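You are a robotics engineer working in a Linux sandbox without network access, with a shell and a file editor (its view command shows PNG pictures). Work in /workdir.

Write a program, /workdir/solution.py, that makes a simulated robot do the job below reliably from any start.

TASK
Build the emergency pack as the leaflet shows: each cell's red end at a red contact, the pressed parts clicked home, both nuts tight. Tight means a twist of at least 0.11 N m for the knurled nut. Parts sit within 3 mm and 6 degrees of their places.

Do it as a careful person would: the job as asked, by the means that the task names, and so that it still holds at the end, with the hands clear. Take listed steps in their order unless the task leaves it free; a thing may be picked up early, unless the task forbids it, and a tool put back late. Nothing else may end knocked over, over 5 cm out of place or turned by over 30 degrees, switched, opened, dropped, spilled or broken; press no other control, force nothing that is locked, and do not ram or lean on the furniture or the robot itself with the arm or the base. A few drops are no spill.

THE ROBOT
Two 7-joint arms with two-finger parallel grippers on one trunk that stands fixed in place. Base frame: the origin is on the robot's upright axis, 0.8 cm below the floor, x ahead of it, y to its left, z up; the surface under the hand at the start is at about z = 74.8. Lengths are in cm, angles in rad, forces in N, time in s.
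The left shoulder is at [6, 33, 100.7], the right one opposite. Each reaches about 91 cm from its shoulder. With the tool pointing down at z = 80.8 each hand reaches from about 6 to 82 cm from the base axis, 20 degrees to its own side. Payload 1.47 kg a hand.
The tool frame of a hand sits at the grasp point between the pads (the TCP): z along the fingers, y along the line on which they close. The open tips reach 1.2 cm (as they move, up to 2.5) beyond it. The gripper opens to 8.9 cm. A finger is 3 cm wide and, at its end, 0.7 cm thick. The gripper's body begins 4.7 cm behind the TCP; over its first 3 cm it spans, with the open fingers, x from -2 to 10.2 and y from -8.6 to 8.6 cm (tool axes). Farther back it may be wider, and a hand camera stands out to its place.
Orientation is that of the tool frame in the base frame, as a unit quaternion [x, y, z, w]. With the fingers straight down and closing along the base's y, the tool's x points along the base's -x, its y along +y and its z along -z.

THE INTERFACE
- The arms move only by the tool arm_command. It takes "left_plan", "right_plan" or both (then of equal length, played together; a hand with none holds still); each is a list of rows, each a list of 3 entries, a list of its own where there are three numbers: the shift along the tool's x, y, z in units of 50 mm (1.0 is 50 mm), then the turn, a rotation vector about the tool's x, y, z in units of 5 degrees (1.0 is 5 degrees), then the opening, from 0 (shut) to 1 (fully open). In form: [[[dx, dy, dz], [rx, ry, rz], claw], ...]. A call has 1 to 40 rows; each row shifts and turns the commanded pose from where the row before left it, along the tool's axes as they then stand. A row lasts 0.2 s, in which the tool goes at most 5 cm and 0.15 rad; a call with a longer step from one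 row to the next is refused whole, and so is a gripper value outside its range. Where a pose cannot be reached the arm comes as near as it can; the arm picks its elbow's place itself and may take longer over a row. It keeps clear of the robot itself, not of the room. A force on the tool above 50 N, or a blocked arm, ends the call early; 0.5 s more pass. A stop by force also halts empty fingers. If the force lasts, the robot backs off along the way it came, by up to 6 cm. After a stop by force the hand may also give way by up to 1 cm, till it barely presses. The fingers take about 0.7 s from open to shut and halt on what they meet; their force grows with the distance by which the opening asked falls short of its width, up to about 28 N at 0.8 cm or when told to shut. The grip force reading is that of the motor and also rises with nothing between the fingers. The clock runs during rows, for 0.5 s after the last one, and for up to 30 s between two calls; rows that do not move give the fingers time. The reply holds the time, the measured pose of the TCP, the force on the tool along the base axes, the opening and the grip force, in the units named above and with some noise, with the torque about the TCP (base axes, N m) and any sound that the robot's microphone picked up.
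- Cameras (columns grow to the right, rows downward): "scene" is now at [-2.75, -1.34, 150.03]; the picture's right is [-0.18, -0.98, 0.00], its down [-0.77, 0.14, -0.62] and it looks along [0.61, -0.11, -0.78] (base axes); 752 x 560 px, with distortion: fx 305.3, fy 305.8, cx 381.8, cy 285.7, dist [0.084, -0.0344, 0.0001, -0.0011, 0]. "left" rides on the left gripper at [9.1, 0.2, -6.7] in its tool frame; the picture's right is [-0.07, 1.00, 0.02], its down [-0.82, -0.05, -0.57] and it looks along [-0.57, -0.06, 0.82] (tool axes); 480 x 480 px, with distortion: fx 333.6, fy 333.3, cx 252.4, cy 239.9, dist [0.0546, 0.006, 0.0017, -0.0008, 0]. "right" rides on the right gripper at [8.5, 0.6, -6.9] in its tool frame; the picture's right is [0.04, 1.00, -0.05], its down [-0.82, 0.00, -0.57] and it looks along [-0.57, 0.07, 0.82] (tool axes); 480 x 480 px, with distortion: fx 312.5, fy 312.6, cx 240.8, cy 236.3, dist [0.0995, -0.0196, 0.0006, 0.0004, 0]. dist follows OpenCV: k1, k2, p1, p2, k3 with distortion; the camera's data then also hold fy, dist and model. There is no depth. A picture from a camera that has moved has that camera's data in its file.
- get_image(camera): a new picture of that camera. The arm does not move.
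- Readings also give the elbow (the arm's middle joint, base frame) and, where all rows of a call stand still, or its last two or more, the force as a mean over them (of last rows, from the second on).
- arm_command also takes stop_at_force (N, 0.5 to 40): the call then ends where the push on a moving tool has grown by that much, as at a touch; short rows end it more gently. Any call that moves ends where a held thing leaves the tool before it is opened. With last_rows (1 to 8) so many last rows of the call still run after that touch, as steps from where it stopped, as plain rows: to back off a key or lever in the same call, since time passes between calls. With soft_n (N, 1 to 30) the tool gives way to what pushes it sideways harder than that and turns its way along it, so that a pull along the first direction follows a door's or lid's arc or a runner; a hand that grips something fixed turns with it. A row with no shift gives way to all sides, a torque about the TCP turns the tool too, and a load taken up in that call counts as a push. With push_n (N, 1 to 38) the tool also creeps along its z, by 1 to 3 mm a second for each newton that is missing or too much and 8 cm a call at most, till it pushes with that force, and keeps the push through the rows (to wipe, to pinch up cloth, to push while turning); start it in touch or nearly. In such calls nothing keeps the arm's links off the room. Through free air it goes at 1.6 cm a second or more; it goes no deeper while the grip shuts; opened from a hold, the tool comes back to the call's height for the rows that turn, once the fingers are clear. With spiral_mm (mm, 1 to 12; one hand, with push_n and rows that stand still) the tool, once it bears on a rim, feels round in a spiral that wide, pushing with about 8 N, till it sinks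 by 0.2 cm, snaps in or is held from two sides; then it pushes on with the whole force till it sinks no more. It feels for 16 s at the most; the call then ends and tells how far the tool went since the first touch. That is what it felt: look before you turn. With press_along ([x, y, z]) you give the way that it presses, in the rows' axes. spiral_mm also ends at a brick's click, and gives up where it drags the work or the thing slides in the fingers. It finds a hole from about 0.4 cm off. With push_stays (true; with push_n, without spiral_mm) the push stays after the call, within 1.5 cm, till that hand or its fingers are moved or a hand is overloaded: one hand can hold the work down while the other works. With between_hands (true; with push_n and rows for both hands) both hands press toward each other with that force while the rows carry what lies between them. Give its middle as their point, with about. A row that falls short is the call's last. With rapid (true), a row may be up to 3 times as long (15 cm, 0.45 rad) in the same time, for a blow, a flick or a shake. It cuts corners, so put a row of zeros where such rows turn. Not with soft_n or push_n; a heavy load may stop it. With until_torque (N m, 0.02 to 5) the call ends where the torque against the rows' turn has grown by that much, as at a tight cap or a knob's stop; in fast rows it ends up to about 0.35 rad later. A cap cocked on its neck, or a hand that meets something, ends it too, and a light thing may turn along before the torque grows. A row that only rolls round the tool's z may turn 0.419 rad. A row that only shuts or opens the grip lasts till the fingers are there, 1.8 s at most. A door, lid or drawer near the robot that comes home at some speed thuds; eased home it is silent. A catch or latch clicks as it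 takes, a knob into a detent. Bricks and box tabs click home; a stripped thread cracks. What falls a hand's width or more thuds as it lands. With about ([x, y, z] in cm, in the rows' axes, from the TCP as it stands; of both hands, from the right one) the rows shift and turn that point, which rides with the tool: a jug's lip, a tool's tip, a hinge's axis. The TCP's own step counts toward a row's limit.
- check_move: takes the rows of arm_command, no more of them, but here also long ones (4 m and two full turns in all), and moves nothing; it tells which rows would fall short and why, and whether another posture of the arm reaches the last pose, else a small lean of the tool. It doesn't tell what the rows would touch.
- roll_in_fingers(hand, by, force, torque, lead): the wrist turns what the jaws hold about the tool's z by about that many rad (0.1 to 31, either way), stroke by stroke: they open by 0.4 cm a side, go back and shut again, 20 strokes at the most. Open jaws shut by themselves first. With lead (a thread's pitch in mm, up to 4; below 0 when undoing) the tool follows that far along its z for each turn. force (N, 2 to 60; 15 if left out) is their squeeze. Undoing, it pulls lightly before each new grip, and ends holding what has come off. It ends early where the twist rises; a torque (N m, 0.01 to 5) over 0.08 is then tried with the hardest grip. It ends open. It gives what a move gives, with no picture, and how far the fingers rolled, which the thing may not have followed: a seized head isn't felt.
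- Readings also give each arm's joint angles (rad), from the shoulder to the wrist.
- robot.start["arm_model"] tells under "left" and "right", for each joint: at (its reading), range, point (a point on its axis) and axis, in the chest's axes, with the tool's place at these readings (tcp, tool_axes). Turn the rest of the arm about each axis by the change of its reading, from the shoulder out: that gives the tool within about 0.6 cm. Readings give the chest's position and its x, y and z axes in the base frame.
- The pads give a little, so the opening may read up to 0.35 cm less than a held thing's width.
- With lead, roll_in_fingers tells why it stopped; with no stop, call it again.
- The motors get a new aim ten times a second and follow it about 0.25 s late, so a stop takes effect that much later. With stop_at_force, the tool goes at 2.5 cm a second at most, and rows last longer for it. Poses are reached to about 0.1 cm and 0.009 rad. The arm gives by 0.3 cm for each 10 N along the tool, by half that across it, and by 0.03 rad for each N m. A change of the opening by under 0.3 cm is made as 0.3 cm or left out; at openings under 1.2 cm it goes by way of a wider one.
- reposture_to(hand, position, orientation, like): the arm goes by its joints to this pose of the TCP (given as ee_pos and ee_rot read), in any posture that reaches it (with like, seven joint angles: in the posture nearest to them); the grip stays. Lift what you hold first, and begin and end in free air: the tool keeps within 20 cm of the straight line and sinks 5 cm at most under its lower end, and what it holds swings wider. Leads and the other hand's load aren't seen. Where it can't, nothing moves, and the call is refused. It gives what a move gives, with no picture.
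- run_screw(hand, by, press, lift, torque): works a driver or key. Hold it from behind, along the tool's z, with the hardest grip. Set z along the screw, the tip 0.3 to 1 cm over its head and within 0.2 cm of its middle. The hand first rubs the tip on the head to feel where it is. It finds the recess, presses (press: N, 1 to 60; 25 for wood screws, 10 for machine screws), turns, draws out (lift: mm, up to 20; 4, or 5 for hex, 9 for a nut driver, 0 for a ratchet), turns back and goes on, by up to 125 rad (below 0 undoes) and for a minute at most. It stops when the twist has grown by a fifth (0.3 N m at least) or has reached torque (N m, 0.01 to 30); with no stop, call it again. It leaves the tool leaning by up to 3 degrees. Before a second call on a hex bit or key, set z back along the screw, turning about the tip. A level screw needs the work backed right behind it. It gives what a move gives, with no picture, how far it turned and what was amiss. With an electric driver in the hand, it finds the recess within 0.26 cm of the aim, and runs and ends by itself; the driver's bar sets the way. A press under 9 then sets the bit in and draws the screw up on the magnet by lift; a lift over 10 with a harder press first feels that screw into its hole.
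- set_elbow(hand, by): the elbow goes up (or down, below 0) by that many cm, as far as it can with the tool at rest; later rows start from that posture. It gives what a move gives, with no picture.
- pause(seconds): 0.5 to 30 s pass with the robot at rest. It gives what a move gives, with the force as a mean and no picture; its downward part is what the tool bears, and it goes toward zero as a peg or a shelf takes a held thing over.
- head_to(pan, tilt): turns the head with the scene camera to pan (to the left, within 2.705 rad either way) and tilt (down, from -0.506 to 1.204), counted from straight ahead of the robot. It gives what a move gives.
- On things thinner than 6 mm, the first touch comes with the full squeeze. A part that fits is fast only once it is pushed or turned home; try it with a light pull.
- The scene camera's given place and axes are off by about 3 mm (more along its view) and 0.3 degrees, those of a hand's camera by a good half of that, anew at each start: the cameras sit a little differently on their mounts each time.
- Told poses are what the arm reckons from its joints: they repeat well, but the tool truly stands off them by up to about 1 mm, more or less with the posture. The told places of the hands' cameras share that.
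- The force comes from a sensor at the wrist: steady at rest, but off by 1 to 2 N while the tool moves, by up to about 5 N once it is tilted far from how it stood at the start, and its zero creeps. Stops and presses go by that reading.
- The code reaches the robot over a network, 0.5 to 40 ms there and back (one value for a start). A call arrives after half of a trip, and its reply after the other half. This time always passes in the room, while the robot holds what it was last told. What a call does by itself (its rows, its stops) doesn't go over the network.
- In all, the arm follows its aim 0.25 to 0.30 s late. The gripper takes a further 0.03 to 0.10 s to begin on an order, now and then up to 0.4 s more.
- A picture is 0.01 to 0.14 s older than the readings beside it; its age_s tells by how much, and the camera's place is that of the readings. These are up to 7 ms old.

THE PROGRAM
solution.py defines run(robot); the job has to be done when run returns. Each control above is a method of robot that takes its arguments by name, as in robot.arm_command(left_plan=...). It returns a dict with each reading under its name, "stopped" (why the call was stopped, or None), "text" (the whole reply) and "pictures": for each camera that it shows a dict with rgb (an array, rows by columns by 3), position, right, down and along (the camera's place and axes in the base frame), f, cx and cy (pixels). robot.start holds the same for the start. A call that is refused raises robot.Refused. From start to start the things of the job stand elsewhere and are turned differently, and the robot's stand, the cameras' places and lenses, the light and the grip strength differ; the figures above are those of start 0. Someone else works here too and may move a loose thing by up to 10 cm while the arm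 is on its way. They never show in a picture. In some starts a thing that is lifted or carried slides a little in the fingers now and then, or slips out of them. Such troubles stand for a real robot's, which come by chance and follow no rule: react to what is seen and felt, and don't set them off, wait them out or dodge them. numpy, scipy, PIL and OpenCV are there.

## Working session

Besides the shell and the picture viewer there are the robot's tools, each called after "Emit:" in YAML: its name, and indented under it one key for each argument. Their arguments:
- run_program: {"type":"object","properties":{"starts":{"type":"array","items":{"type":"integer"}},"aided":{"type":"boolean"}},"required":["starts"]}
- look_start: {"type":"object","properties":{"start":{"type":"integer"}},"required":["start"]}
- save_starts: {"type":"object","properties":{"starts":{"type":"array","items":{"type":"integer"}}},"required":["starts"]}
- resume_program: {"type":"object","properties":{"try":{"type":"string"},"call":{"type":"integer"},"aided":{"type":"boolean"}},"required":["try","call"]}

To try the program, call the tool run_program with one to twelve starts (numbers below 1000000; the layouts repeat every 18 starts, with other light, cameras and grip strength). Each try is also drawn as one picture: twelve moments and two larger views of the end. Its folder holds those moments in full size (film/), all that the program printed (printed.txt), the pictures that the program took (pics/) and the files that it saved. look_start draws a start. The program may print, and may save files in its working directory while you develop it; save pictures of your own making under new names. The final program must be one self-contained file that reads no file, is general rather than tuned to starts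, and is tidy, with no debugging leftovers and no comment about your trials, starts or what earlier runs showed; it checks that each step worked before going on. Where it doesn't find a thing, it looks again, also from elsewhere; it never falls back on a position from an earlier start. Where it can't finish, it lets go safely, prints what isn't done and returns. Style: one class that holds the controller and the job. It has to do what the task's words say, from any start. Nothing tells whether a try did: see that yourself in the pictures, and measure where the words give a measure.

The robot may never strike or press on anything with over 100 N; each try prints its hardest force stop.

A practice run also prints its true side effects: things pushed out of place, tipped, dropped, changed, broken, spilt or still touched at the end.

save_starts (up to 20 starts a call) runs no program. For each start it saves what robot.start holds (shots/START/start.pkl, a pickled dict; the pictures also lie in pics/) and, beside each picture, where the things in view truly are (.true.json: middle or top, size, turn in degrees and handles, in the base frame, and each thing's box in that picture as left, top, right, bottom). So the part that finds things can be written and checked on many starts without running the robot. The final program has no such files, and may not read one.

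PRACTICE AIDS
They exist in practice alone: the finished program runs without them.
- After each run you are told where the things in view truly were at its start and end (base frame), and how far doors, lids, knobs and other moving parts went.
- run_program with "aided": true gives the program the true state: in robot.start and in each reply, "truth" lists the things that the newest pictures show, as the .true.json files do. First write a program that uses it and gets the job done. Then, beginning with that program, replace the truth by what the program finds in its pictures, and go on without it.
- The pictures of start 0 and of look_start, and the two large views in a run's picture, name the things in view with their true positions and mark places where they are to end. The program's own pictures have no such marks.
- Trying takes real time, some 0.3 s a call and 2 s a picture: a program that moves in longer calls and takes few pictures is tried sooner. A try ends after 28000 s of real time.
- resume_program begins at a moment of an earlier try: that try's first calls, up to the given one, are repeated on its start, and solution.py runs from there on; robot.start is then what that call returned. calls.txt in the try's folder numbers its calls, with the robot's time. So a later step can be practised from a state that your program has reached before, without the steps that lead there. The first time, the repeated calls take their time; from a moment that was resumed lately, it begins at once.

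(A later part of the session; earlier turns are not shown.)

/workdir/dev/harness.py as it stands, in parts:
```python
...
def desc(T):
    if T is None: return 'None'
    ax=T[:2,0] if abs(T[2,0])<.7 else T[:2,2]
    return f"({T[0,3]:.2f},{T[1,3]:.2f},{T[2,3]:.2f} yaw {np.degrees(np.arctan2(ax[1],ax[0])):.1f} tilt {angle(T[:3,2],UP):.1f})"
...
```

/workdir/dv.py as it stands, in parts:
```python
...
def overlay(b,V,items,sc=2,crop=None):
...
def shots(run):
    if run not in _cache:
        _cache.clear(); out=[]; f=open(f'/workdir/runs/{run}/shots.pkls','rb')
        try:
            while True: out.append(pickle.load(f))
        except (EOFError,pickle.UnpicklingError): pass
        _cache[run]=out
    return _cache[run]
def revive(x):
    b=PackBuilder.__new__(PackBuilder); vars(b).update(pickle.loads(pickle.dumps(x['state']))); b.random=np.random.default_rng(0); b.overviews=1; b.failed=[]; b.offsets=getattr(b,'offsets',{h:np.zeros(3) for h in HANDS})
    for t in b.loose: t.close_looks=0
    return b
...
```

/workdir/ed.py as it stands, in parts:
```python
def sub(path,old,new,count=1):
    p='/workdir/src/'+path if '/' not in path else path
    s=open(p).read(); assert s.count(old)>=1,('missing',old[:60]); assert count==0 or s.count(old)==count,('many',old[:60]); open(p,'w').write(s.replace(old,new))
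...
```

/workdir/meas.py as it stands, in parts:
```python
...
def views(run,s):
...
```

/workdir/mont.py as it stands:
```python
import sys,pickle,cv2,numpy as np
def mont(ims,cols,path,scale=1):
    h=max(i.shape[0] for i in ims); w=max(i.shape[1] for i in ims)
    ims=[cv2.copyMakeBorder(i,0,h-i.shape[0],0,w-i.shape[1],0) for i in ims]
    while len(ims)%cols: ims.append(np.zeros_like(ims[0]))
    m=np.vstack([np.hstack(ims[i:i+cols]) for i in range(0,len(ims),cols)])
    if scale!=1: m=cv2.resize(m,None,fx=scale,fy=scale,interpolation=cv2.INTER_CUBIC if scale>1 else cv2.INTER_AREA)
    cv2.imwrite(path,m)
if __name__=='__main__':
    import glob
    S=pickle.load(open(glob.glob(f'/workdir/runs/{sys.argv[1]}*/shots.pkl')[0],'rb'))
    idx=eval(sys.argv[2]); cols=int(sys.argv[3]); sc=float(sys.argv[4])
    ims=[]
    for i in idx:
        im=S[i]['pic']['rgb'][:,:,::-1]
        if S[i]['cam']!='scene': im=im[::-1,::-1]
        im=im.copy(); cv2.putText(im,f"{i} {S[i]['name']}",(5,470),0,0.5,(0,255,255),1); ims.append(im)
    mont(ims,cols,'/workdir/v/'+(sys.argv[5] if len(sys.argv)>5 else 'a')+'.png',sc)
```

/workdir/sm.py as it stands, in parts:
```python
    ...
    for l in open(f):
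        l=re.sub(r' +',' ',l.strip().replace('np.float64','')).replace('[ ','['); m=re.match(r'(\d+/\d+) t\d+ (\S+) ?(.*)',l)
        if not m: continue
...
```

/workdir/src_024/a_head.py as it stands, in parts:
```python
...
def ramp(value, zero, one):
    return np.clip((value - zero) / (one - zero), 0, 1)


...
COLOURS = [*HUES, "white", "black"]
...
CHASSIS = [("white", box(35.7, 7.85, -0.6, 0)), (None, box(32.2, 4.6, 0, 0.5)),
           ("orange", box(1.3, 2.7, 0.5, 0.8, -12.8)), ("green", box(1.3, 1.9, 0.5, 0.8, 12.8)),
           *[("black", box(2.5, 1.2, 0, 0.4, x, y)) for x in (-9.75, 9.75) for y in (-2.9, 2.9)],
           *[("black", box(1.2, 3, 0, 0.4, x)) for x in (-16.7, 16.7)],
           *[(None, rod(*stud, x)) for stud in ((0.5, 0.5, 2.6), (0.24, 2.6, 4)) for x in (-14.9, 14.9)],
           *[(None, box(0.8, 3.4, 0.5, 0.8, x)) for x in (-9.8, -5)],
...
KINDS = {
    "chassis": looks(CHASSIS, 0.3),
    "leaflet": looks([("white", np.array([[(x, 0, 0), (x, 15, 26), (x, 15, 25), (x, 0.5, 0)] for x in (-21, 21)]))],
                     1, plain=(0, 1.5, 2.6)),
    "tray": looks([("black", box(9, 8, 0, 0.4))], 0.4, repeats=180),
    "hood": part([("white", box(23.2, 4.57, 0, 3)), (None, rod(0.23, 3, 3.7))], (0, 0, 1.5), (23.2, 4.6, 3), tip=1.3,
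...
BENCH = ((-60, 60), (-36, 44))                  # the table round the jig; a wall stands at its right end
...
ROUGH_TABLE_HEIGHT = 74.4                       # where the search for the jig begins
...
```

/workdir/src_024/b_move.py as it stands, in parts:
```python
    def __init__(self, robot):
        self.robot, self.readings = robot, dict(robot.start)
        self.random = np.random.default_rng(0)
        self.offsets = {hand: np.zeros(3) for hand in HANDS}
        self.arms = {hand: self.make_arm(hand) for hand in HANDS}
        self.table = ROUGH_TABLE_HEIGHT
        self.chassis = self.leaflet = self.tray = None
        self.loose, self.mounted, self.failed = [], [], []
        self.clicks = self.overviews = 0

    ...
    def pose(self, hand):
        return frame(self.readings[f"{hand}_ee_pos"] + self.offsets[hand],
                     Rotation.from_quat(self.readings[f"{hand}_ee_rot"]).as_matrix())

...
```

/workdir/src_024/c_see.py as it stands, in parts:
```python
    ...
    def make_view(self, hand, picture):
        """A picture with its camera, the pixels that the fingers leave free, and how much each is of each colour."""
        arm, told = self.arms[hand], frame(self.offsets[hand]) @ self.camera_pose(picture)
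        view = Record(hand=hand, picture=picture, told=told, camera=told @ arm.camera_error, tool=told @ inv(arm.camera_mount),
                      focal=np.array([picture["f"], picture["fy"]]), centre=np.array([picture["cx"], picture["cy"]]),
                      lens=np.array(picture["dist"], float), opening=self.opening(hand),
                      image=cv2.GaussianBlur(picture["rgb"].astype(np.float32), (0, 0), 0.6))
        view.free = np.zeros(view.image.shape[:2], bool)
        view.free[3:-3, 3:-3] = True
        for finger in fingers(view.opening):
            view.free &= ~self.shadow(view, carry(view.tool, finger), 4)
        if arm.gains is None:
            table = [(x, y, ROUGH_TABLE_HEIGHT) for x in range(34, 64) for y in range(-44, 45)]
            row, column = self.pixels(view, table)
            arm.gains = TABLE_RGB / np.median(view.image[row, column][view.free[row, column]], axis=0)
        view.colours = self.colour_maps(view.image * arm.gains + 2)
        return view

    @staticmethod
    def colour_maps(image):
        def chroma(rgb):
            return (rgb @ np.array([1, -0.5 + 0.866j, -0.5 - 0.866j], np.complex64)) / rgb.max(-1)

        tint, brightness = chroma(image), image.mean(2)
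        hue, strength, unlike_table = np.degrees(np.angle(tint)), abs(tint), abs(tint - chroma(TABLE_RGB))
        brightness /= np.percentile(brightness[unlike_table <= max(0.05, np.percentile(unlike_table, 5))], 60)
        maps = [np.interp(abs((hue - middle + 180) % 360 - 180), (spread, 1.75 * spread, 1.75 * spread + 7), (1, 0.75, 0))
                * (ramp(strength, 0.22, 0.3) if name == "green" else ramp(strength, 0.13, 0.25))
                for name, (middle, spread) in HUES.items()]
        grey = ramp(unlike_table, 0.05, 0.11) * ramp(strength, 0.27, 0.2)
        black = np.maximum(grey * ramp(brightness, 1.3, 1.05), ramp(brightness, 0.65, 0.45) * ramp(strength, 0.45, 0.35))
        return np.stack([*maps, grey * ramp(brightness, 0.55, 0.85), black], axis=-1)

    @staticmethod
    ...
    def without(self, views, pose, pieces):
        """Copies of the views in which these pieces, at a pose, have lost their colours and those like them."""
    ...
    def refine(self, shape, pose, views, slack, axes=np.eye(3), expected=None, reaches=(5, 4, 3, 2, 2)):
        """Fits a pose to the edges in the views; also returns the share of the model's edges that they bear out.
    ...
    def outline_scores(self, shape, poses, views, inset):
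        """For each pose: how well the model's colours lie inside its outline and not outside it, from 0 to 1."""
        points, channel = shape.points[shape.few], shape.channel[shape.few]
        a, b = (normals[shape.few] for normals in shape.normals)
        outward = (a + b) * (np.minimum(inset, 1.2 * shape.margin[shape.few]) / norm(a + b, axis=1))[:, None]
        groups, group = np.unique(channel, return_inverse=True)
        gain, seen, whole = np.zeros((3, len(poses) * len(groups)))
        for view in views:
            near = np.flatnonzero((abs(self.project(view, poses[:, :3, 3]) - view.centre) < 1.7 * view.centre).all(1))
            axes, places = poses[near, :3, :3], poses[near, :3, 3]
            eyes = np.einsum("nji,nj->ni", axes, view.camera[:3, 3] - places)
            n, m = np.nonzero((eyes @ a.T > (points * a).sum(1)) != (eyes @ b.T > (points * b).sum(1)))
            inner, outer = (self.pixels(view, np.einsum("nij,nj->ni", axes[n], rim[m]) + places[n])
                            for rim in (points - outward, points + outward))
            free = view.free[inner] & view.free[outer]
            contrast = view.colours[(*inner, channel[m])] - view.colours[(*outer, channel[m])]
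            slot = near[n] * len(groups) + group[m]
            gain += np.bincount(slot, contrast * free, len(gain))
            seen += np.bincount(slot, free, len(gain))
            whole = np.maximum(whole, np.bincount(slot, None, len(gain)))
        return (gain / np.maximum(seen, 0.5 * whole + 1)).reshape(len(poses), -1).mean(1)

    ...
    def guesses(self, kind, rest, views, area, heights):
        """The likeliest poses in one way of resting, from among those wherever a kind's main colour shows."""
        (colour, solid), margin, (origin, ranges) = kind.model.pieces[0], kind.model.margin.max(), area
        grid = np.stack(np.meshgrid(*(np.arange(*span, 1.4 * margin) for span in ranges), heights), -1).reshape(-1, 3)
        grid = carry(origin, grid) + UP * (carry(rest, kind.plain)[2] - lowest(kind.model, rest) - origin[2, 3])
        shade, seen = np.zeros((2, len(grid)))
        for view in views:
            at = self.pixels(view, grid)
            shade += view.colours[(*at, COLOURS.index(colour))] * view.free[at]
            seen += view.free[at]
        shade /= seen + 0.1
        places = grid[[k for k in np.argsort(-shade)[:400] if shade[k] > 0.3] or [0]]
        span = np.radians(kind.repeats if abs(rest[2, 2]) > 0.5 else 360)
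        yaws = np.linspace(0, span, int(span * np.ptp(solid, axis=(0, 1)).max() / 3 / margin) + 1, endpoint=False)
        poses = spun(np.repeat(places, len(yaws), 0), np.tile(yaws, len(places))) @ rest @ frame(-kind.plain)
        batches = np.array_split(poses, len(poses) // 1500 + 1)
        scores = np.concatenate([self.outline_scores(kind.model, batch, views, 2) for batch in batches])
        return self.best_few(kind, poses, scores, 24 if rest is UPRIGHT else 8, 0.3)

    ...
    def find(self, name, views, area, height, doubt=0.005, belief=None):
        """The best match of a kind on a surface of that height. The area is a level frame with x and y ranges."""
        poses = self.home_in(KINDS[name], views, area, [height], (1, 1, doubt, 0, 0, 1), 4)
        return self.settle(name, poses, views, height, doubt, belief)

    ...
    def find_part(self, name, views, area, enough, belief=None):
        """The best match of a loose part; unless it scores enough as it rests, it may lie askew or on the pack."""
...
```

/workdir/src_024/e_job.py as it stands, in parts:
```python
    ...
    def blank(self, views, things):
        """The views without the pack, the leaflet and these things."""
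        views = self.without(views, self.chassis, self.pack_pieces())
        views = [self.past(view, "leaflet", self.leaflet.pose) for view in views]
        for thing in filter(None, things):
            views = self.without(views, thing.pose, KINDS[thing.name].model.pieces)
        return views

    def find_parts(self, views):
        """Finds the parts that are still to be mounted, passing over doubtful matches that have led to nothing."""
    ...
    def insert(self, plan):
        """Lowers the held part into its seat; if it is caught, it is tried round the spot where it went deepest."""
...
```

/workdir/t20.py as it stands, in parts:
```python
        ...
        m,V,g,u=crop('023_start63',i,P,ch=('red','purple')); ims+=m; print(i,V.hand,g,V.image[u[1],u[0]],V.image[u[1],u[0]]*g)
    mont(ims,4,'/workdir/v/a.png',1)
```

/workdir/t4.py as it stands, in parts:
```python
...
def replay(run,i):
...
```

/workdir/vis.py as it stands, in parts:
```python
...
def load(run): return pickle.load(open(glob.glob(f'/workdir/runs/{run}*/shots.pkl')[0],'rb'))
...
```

```bash
cd /workdir; for s in 66 71 73 74 75 72; do echo "== $s"; ls -la --time-style=full-iso runs/024_start$s | cut -c24-120; tail -n 3 runs/024_start$s/printed.txt; tail -n 2 runs/024_start$s/log.txt | cut -c1-200; tail -n 2 runs/024_start$s/calls.txt; done; free -m; nproc; uptime; dmesg 2>/dev/null | tail -5; cat /sys/fs/cgroup/memory.max /sys/fs/cgroup/memory.events /sys/fs/cgroup/memory.peak 2>/dev/null
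```

```text
== 66

nt    4096 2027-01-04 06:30:54.582900599 +0000 .
nt    4096 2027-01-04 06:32:00.510903379 +0000 ..
nt    4096 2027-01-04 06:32:28.206904547 +0000 .link
nt     189 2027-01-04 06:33:55.438908227 +0000 log.txt
nt    4096 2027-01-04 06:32:28.192050196 +0000 pics
nt       0 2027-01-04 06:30:53.926900571 +0000 printed.txt
nt 6991284 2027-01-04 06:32:28.246904549 +0000 shots.pkls
nt   83552 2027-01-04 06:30:53.366056352 +0000 solution.py
42/10 t72   pack right moved (-0.04,0.15,0.10 yaw -0.1 tilt 0.0) sup 0.82
42/10 t72 table 73.64 [] [0.08 0.01 0.05]
== 71

nt    4096 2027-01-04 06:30:54.546900597 +0000 .
nt    4096 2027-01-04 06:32:00.510903379 +0000 ..
nt    4096 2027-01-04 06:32:26.526904477 +0000 .link
nt     194 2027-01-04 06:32:30.646904650 +0000 log.txt
nt    4096 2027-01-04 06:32:26.516000448 +0000 pics
nt       0 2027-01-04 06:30:53.846123885 +0000 printed.txt
nt 6991248 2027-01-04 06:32:26.550904478 +0000 shots.pkls
nt   83552 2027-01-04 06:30:53.572395189 +0000 solution.py
42/10 t71   pack right moved (-0.02,-0.01,-0.01 yaw 0.0 tilt 0.0) sup 0.82
42/10 t71 table 73.08 [] [-0.01  0.01 -0.01]
== 73

nt    4096 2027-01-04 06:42:10.862929123 +0000 .
nt    4096 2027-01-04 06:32:00.510903379 +0000 ..
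nt     886 1970-01-01 00:00:00.000000000 +0000 calls.txt
nt    4096 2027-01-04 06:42:10.382929103 +0000 film
nt 1185370 1970-01-01 00:00:00.000000000 +0000 film.png
nt     194 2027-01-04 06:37:46.054917954 +0000 log.txt
nt    4096 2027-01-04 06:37:40.566917722 +0000 pics
nt       0 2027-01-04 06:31:28.534902031 +0000 printed.txt
nt 6991235 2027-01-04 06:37:40.634917725 +0000 shots.pkls
nt   83552 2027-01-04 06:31:28.120264920 +0000 solution.py
41/10 t75   pack right moved (-0.06,-0.19,-0.04 yaw -0.3 tilt 0.0) sup 0.79
41/10 t75 table 74.04 [] [-0.09  0.04 -0.02]
40 75.0 s arm_command
41 75.5 s get_image
== 74

nt    4096 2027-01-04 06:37:24.938917063 +0000 .
nt    4096 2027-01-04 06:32:00.510903379 +0000 ..
nt     909 1970-01-01 00:00:00.000000000 +0000 calls.txt
nt    4096 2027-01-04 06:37:24.590917048 +0000 film
nt 1236583 1970-01-01 00:00:00.000000000 +0000 film.png
nt     191 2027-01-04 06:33:55.382908224 +0000 log.txt
nt    4096 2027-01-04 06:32:28.164091176 +0000 pics
nt       0 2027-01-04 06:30:53.622692205 +0000 printed.txt
nt 6991190 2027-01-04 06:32:28.210904548 +0000 shots.pkls
nt   83552 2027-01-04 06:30:53.314204425 +0000 solution.py
42/10 t70   pack right moved (0.02,0.01,0.09 yaw -0.5 tilt 0.0) sup 0.82
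42/10 t70 table 73.54 [] [ 0.   -0.01  0.04]
41 69.9 s arm_command
42 69.9 s get_image
== 75

nt    4096 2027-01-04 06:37:19.318916826 +0000 .
nt    4096 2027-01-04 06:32:00.510903379 +0000 ..
nt     910 1970-01-01 00:00:00.000000000 +0000 calls.txt
nt    4096 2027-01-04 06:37:18.818916805 +0000 film
nt 1138821 1970-01-01 00:00:00.000000000 +0000 film.png
nt     192 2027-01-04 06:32:26.142904460 +0000 log.txt
nt    4096 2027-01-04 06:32:23.681087600 +0000 pics
nt       0 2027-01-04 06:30:52.502154254 +0000 printed.txt
nt 6991208 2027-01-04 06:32:23.702904357 +0000 shots.pkls
nt   83552 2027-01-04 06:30:52.146035889 +0000 solution.py
42/10 t72   pack right moved (-0.18,-0.04,-0.10 yaw -0.1 tilt 0.0) sup 0.74
42/10 t72 table 73.30 [] [-0.03  0.09 -0.05]
41 71.6 s arm_command
42 71.6 s get_image
== 72

nt     4096 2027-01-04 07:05:07.894987204 +0000 .
nt     4096 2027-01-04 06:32:00.510903379 +0000 ..
nt    12227 1970-01-01 00:00:00.000000000 +0000 calls.txt
nt     4096 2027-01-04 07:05:07.838987201 +0000 film
nt  1099490 1970-01-01 00:00:00.000000000 +0000 film.png
nt    12092 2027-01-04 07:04:50.150986455 +0000 log.txt
nt    12288 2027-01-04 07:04:45.106986243 +0000 pics
nt       19 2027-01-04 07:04:45.202986247 +0000 printed.txt
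nt 60446641 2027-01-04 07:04:45.126986243 +0000 shots.pkls
nt    83552 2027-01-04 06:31:56.729747163 +0000 solution.py
nt    10614 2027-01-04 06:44:08.952265019 +0000 world1.pkl
The pack is built.
515/86 t1157  seat nut (0.06,0.05,-0.01 yaw 1.7 tilt 0.0) sup 0.73 no truth
519/86 t1164 end 12 real 1972
518 1162.9 s arm_command
519 1164.2 s arm_command
               total        used        free      shared  buff/cache   available
Mem:            3984         370        3587          13         261        3613
Swap:              0           0           0
2
 07:16:26 up  7:09,  0 users,  load average: 0.00, 0.07, 1.67tail: cannot open 'runs/024_start66/calls.txt' for reading: No such file or directory
tail: cannot open 'runs/024_start71/calls.txt' for reading: No such file or directory
```

```bash
cd /workdir && cat > t24.py <<'E'
# peak memory and time of the survey
import resource
from dv import *
def peak(w): print(w,resource.getrusage(0).ru_maxrss//1024,'MB %.0fs'%time.process_time(),end=' | ')
f=open('runs/024_start72/shots.pkls','rb'); S=[pickle.load(f) for _ in range(11)]; peak('base')
b=revive(S[10]); views=[]
for x in S[:6]: b.readings=x['state']['readings']; views.append(b.make_view(x['hand'],x['pic']))
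starts=[b.make_view(x['hand'],x['pic']) for x in S[:2]]; peak('views')
c=b.find("chassis", views, (np.eye(4), ((40, 85), (-35, 35))), ROUGH_TABLE_HEIGHT, doubt=1); peak('chassis')
plain=b.without(views,b.chassis,CHASSIS); L,T=(b.find(n,plain,(b.chassis,BENCH),b.table) for n in ('leaflet','tray')); peak('leaflet')
b.find_parts(views); peak('parts')
for n in ('hood','cover','board'): b.find_part(n,b.blank(views,[]),(b.chassis,BENCH),2); peak('askew '+n)
print([round(float(t.score),2) for t in [c,L,T]+b.loose])
E
OMP_NUM_THREADS=1 python3 t24.py; mv src src_now; cp -r src_023 src;  OMP_NUM_THREADS=1 python3 t24.py; rm -r src; mv src_now src
```

```text
base 92 MB 0s | views 255 MB 1s | chassis 330 MB 11s | leaflet 350 MB 13s | parts 492 MB 27s | askew hood 492 MB 30s | askew cover 492 MB 38s | askew board 492 MB 45s | [0.71, 0.77, 0.91, 0.76, 0.97, 0.96, 0.74, 0.79, 0.83, 0.97, 0.76, 0.84, 0.74, 0.8, 0.75]
base 92 MB 0s | views 193 MB 1s | chassis 278 MB 9s | leaflet 278 MB 11s | parts 315 MB 23s | askew hood 315 MB 27s | askew cover 332 MB 35s | askew board 332 MB 42s | [0.73, 0.81, 0.91, 0.77, 0.97, 0.91, 0.77, 0.85, 0.85, 0.93, 0.86, 0.83, 0.76, 0.8, 0.78]
```

```bash
cd /workdir && cat > /tmp/e3.py <<'E'
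import sys; sys.path.insert(0,'/workdir')
from ed import *
sub('c_see.py','''        return np.stack([*maps, grey * ramp(brightness, 0.55, 0.85), black], axis=-1)
''','''        white = grey * ramp(brightness, 0.55, 0.85)
        return np.dstack([(100 * share).astype(np.int8) for share in (*maps, white, black)])
''')
sub('c_see.py','''    def colour_maps(image):
''','''    def colour_maps(image):
        """How much each pixel is of each colour, in per cent."""
''')
sub('c_see.py','the pixels that the fingers leave free, and how much each is of each colour.','the pixels that the fingers leave free, and its colour maps.')
sub('c_see.py','gain += np.bincount(slot, contrast * free, len(gain))','gain += np.bincount(slot, contrast * free, len(gain)) / 100')
sub('c_see.py','shade /= seen + 0.1','shade /= 100 * (seen + 0.1)')
sub('c_see.py','len(poses) // 1500 + 1','len(poses) // 200 + 1')
E
python3 /tmp/e3.py; OMP_NUM_THREADS=1 python3 t24.py; python3 sm.py 024 | grep -v "table \|left the tool" | cut -c1-230; python3 st.py 024 | cut -c1-200
```

```text
base 92 MB 0s | views 155 MB 1s | chassis 219 MB 10s | leaflet 219 MB 12s | parts 219 MB 27s | askew hood 219 MB 30s | askew cover 223 MB 38s | askew board 223 MB 46s | [0.71, 0.77, 0.91, 0.76, 0.97, 0.96, 0.74, 0.79, 0.83, 0.97, 0.76, 0.84, 0.74, 0.79, 0.75]
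024_start64 S iR(0,0)iL:boa+19 iiR(0,0)iL(0,-10)iL:fus+16 iL:cel+11 iL(0,-22)iL:cel+10 iL:mai+30 iR(0,10)iR:lam+20 iL:hoo+21 iL:but+21 iL:cov iR:cov iR(37,-22)!S iiR(0,22)iL(0,-10)iL:nut2 iR:nut 664/108 t1440 end 12 real 2206
      508/84 t881 inspect nut right (79.93,-6.88,74.15 yaw 28.3 tilt 0.0) d 0.3 sc [0.66] no truth
      517/84 t900 OFF right (-0.66,-0.05,-1.50 yaw 0.0 tilt 0.1) [0.37 1.05 0.04 0.91 -0.3 0.87 -2.43]
      551/92 t954 inspect nut right (77.70,-7.43,75.28 yaw -10.1 tilt 90.0) d 1.8 sc [0.69] no truth
      559/94 t966 inspect nut right (77.88,-7.57,75.28 yaw -10.2 tilt 90.0) d 0.2 sc [0.65] no truth
024_start65 S iL:boa+23 iR(0,-10)iL:fus+20 iL:cel+13 iL(0,0)!S iR:cel+10 iR(37,62)iiL:mai+21 iL(0,0)iR!iR:lam+21 iL!S iiiiiiL:hoo+23 iL:but+13 iR(0,0)!S iL!S iL(0,-10)iL(0,-10)iL!iL:cov iR!S iR!iR:cov iR(15,0)iL:nut iR:nut 926/164
      318/53 t603 held mains terminal second [0.06 -0. 0.06] [-0. -0.1 0. ] sup 0.94 no truth
      375/61 t696 held lamp terminal second [0.1 -0. 0.11] [0. 2.5 -0. ] sup 0.83 no truth
      375/61 t696 TROUBLE lamp terminal it slid in the fingers
      464/78 t840 inspect hood left (71.49,18.52,72.59 yaw 95.0 tilt 9.8) d 8.8 sc [0.61] no truth
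      472/80 t855 inspect hood left (71.49,10.92,72.54 yaw 94.5 tilt 7.2) d 7.6 sc [0.62] no truth
      483/84 t871 inspect hood left (71.77,7.26,73.32 yaw 94.5 tilt 0.2) d 2.5 sc [0.66] no truth
      488/86 t876 inspect hood left (71.58,9.81,73.31 yaw 94.5 tilt 0.1) d 2.6 sc [0.66] no truth
      493/88 t882 inspect hood left (71.58,9.81,73.31 yaw 94.5 tilt 0.1) d 0.0 sc [-0.65] no truth
      708/124 t1238 held cover second [0.1 -0.02 0.12] [-0.1 2.4 0. ] sup 0.69 no truth
024_start66 
024_start67 S iL:boa+29 iL(0,-10)iL:fus+19 iL:cel+13 iL(0,0)iR:cel+12 iR(0,0)iL!iiL:mai+27 iR:lam+17 iL:hoo+25 iL:but+17 iL:cov iR!iR:cov iL:nut iR:nut 568/97 t1257 end 12 real 2028
      265/42 t490 TROUBLE mains terminal the fingers did not close on it
      329/55 t585 held lamp terminal second [0.07 0. 0.07] [0. 1.8 -0. ] sup 0.64 no truth
      471/79 t810 held cover second [0.1 0.02 0.11] [0. 0.4 0. ] sup 0.79 no truth
      471/79 t810 TROUBLE cover it slid in the fingers
024_start68 S iL:boa+25 iiL(0,-10)iL:fus+18 iL:cel+10 iL:cel+13 iL:mai+28 iR(0,22)iR:lam+15 iL:hoo2+23 iL:but+13 iL:cov iR:cov iR(0,0)iL:nut iR:nut 517/90 t1192 end 12 real 1973
024_start69 S iL:boa+28 iL(0,-10)iL!iiL:fus+15 iL!iL!iL(0,-10)iL!S iL!S iL(0,0)iL:cel+12 iL:cel+10 iiL(0,-22)!S iiL(0,-10)iL(0,-10)iL:mai+26 iR:lam+19 iL:hoo+26 iL:but+14 iL:cov iR:cov iL:nut iR:nut 736/134 t1566 end 12 real 2297
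      114/20 t224 TROUBLE fuse the fingers did not close on it
      155/30 t287 inspect cell left (67.96,40.09,73.43 yaw 108.0 tilt 0.0) d 0.3 sc [0.66] no truth
      167/33 t308 held cell second [0.05 0.01 0.06] [0. -4.6 -0.1] sup 0.76 no truth
      167/33 t308 TROUBLE cell it slid in the fingers
      181/35 t334 inspect cell left (68.02,39.98,73.97 yaw 108.5 tilt 0.0) d 0.6 sc [0.66] no truth
      185/36 t342 held cell first [-0.06 0. -0.06] [-0. -2.4 0.1] sup 0.10 no truth
      187/36 t346 TROUBLE cell it does not lie in the fingers as planned
      399/74 t727 OFF left (-14.76,-25.35,9.40 yaw 17.6 tilt 7.2) [0.52 1.22 0.03 0.65 -0.42 1.18 -1.76]
024_start70 S iL:boa+21 iR(0,-10)iL:fus+22 iL:cel+13 iL:cel+12 iR(0,0)iL:mai+22 iiL(0,22)iR:lam+15 iL!S iL:hoo+19 iL:but+19 iL:cov iR:cov iiL(15,-10)iL:nut iR:nut 610/103 t1332 end 12 real 2077
024_start71 
024_start72 S iR:boa+19 iR(0,-10)iR:fus+16 iL:cel+12 iL(0,0)iR:cel+15 iL:mai+22 iR:lam+25 iL:hoo+15 iR:but+25 iL:cov iR:cov iL:nut2 iR:nut 519/86 t1164 end 12 real 1972
      495/82 t971 inspect nut right (75.02,-36.91,73.95 yaw -4.8 tilt 0.0) d 0.1 sc [0.67] no truth
024_start73 
024_start74 
024_start75 
board 7 ok [0.1  0.11 0.13 0.15 0.16] bad low [] med  probes []
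fuse 7 ok [0.12 0.13 0.14 0.16 0.17] bad low [] med  probes []
cell 14 ok [0.63 0.65 0.69 0.76 0.84] bad low [] med  probes []
mains terminal 7 ok [0.11 0.11 0.15 0.21 0.25] bad low [] med  probes []
lamp terminal 7 ok [0.12 0.13 0.13 0.32 0.36] bad low [] med  probes []
hood 7 ok [0.01 0.06 0.13 0.17 0.18] bad low [0.48] med 0.48 probes [2]
button 7 ok [0.11 0.11 0.13 0.14 0.15] bad low [] med  probes []
cover 14 ok [-0.01  0.    0.02  0.04  0.04] bad low [] med  probes []
nut 14 ok [0.42 0.44 0.46 0.48 0.48] bad low [1.0, 1.05] med 1.025 probes [2, 2]
```

```bash
cd /workdir && cat > /tmp/e4.py <<'E'
import sys; sys.path.insert(0,'/workdir')
from ed import *
sub('c_see.py','''        batches = np.array_split(poses, len(poses) // 200 + 1)
        scores = np.concatenate([self.outline_scores(kind.model, batch, views, 2) for batch in batches])
''','''        scores = self.outline_scores(kind.model, poses, views, 2)
''')
sub('c_see.py','''        points, channel = shape.points[shape.few], shape.channel[shape.few]
''','''        if len(poses) > 200:
            return np.concatenate([self.outline_scores(shape, half, views, inset) for half in np.array_split(poses, 2)])
        points, channel = shape.points[shape.few], shape.channel[shape.few]
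''')
E
python3 /tmp/e4.py; OMP_NUM_THREADS=1 python3 t24.py; grep -h -B2 -A1 "did not close" runs/02[34]*/log.txt | cut -c1-130; cat > t25.py <<'E'
# overlay of replayed inspections: RUN:i ...
from t4 import *
ims=[]
for a in sys.argv[1:]:
    run,i=a.split(':'); b,Vs,th,m,lead=replay(run,int(i)); M=KINDS[th.name].model; Vb=b.blank(Vs,[t for t in b.loose if t is not th])
    print(a,desc(th.pose),m and round(m.score,2),[(round(b.outline_scores(M,th.pose[None],[V],.22)[0],2),round(b.refine(M,th.pose,[V],(.001,)*6)[1],2)) for V in Vb])
    sc=min(3,9/M.length) if M.length<20 else .625
    for V in Vb:
        ims.append(overlay(b,V,[(M,th.pose)],sc,300 if M.length<20 else None)); c=COLOURS.index(M.pieces[0][0]); W=Record(**{**vars(V),'image':np.dstack([V.colours[...,c]*1.5+40*V.free]*3).astype(np.float32)}); ims.append(overlay(b,W,[(M,th.pose)],sc,300 if M.length<20 else None))
mont(ims,4,'/workdir/v/a.png',1)
E
OMP_NUM_THREADS=1 python3 t25.py 024_start65:85 024_start64:83 024_start72:81 024_start69:29 | sed 's/np.float64//g'
```

```text
base 92 MB 0s | views 155 MB 1s | chassis 157 MB 10s | leaflet 157 MB 13s | parts 169 MB 27s | askew hood 169 MB 30s | askew cover 169 MB 38s | askew board 169 MB 46s | [0.71, 0.77, 0.91, 0.76, 0.97, 0.96, 0.74, 0.79, 0.83, 0.97, 0.76, 0.84, 0.74, 0.79, 0.75]
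84/18 t135  inspect fuse left (61.01,53.34,75.35 yaw -97.0 tilt 90.0) d 0.1 sc [0.91] no truth
88/18 t143  take left move [ 90. -10.   0.   0.] roll 90 to (44.28,7.04,75.02 yaw -120.0 tilt 18.0) gape 1.8 w 3.00/1.98 g 0.1 off
88/18 t143 TROUBLE fuse the fingers did not close on it
94/20 t150  inspect fuse left (55.09,55.15,75.35 yaw -99.5 tilt 90.0) d 6.2 sc [0.9] no truth
--
261/42 t481  inspect mains terminal left (42.96,6.40,75.01 yaw 90.1 tilt 0.0) d 0.1 sc [0.97] no truth
265/42 t490  take left mount gape 1.8 w 3.67/2.70 g 0.1 off [0. 0. 0.] [ 2.3  -0.    0.57  2.2 ]
265/42 t490 TROUBLE mains terminal the fingers did not close on it
271/44 t498  inspect mains terminal left (47.56,0.33,75.01 yaw 98.0 tilt 0.0) d 7.6 sc [0.94] no truth
--
110/20 t215  inspect fuse left (47.20,1.78,73.18 yaw 90.2 tilt 0.0) d 0.5 sc [0.94] no truth
114/20 t224  take left mount gape 1.8 w 2.99/2.00 g 0.1 off [0. 0. 0.] [ 2.06 -0.01  0.62 -0.91]
114/20 t224 TROUBLE fuse the fingers did not close on it
120/22 t232  inspect fuse left (39.86,-0.84,73.18 yaw 89.1 tilt 0.0) d 7.8 sc [0.88] no truth
024_start65:85 (72.00,4.43,73.32 yaw 94.5 tilt 0) 0.62 [((0.52), (0.78)), ((0.52), (0.69))]
024_start64:83 (79.94,-6.89,74.15 yaw -92.7 tilt 0) 0.64 [((0.73), (0.51)), ((0.7), (0.59))]
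024_start72:81 (75.02,-36.91,73.95 yaw 10.7 tilt 0) 0.67 [((0.59), (0.62)), ((0.8), (0.68))]
024_start69:29 (68.01,39.93,73.68 yaw 108.1 tilt 0) 0.68 [((0.8), (0.61)), ((0.67), (0.63))]
```

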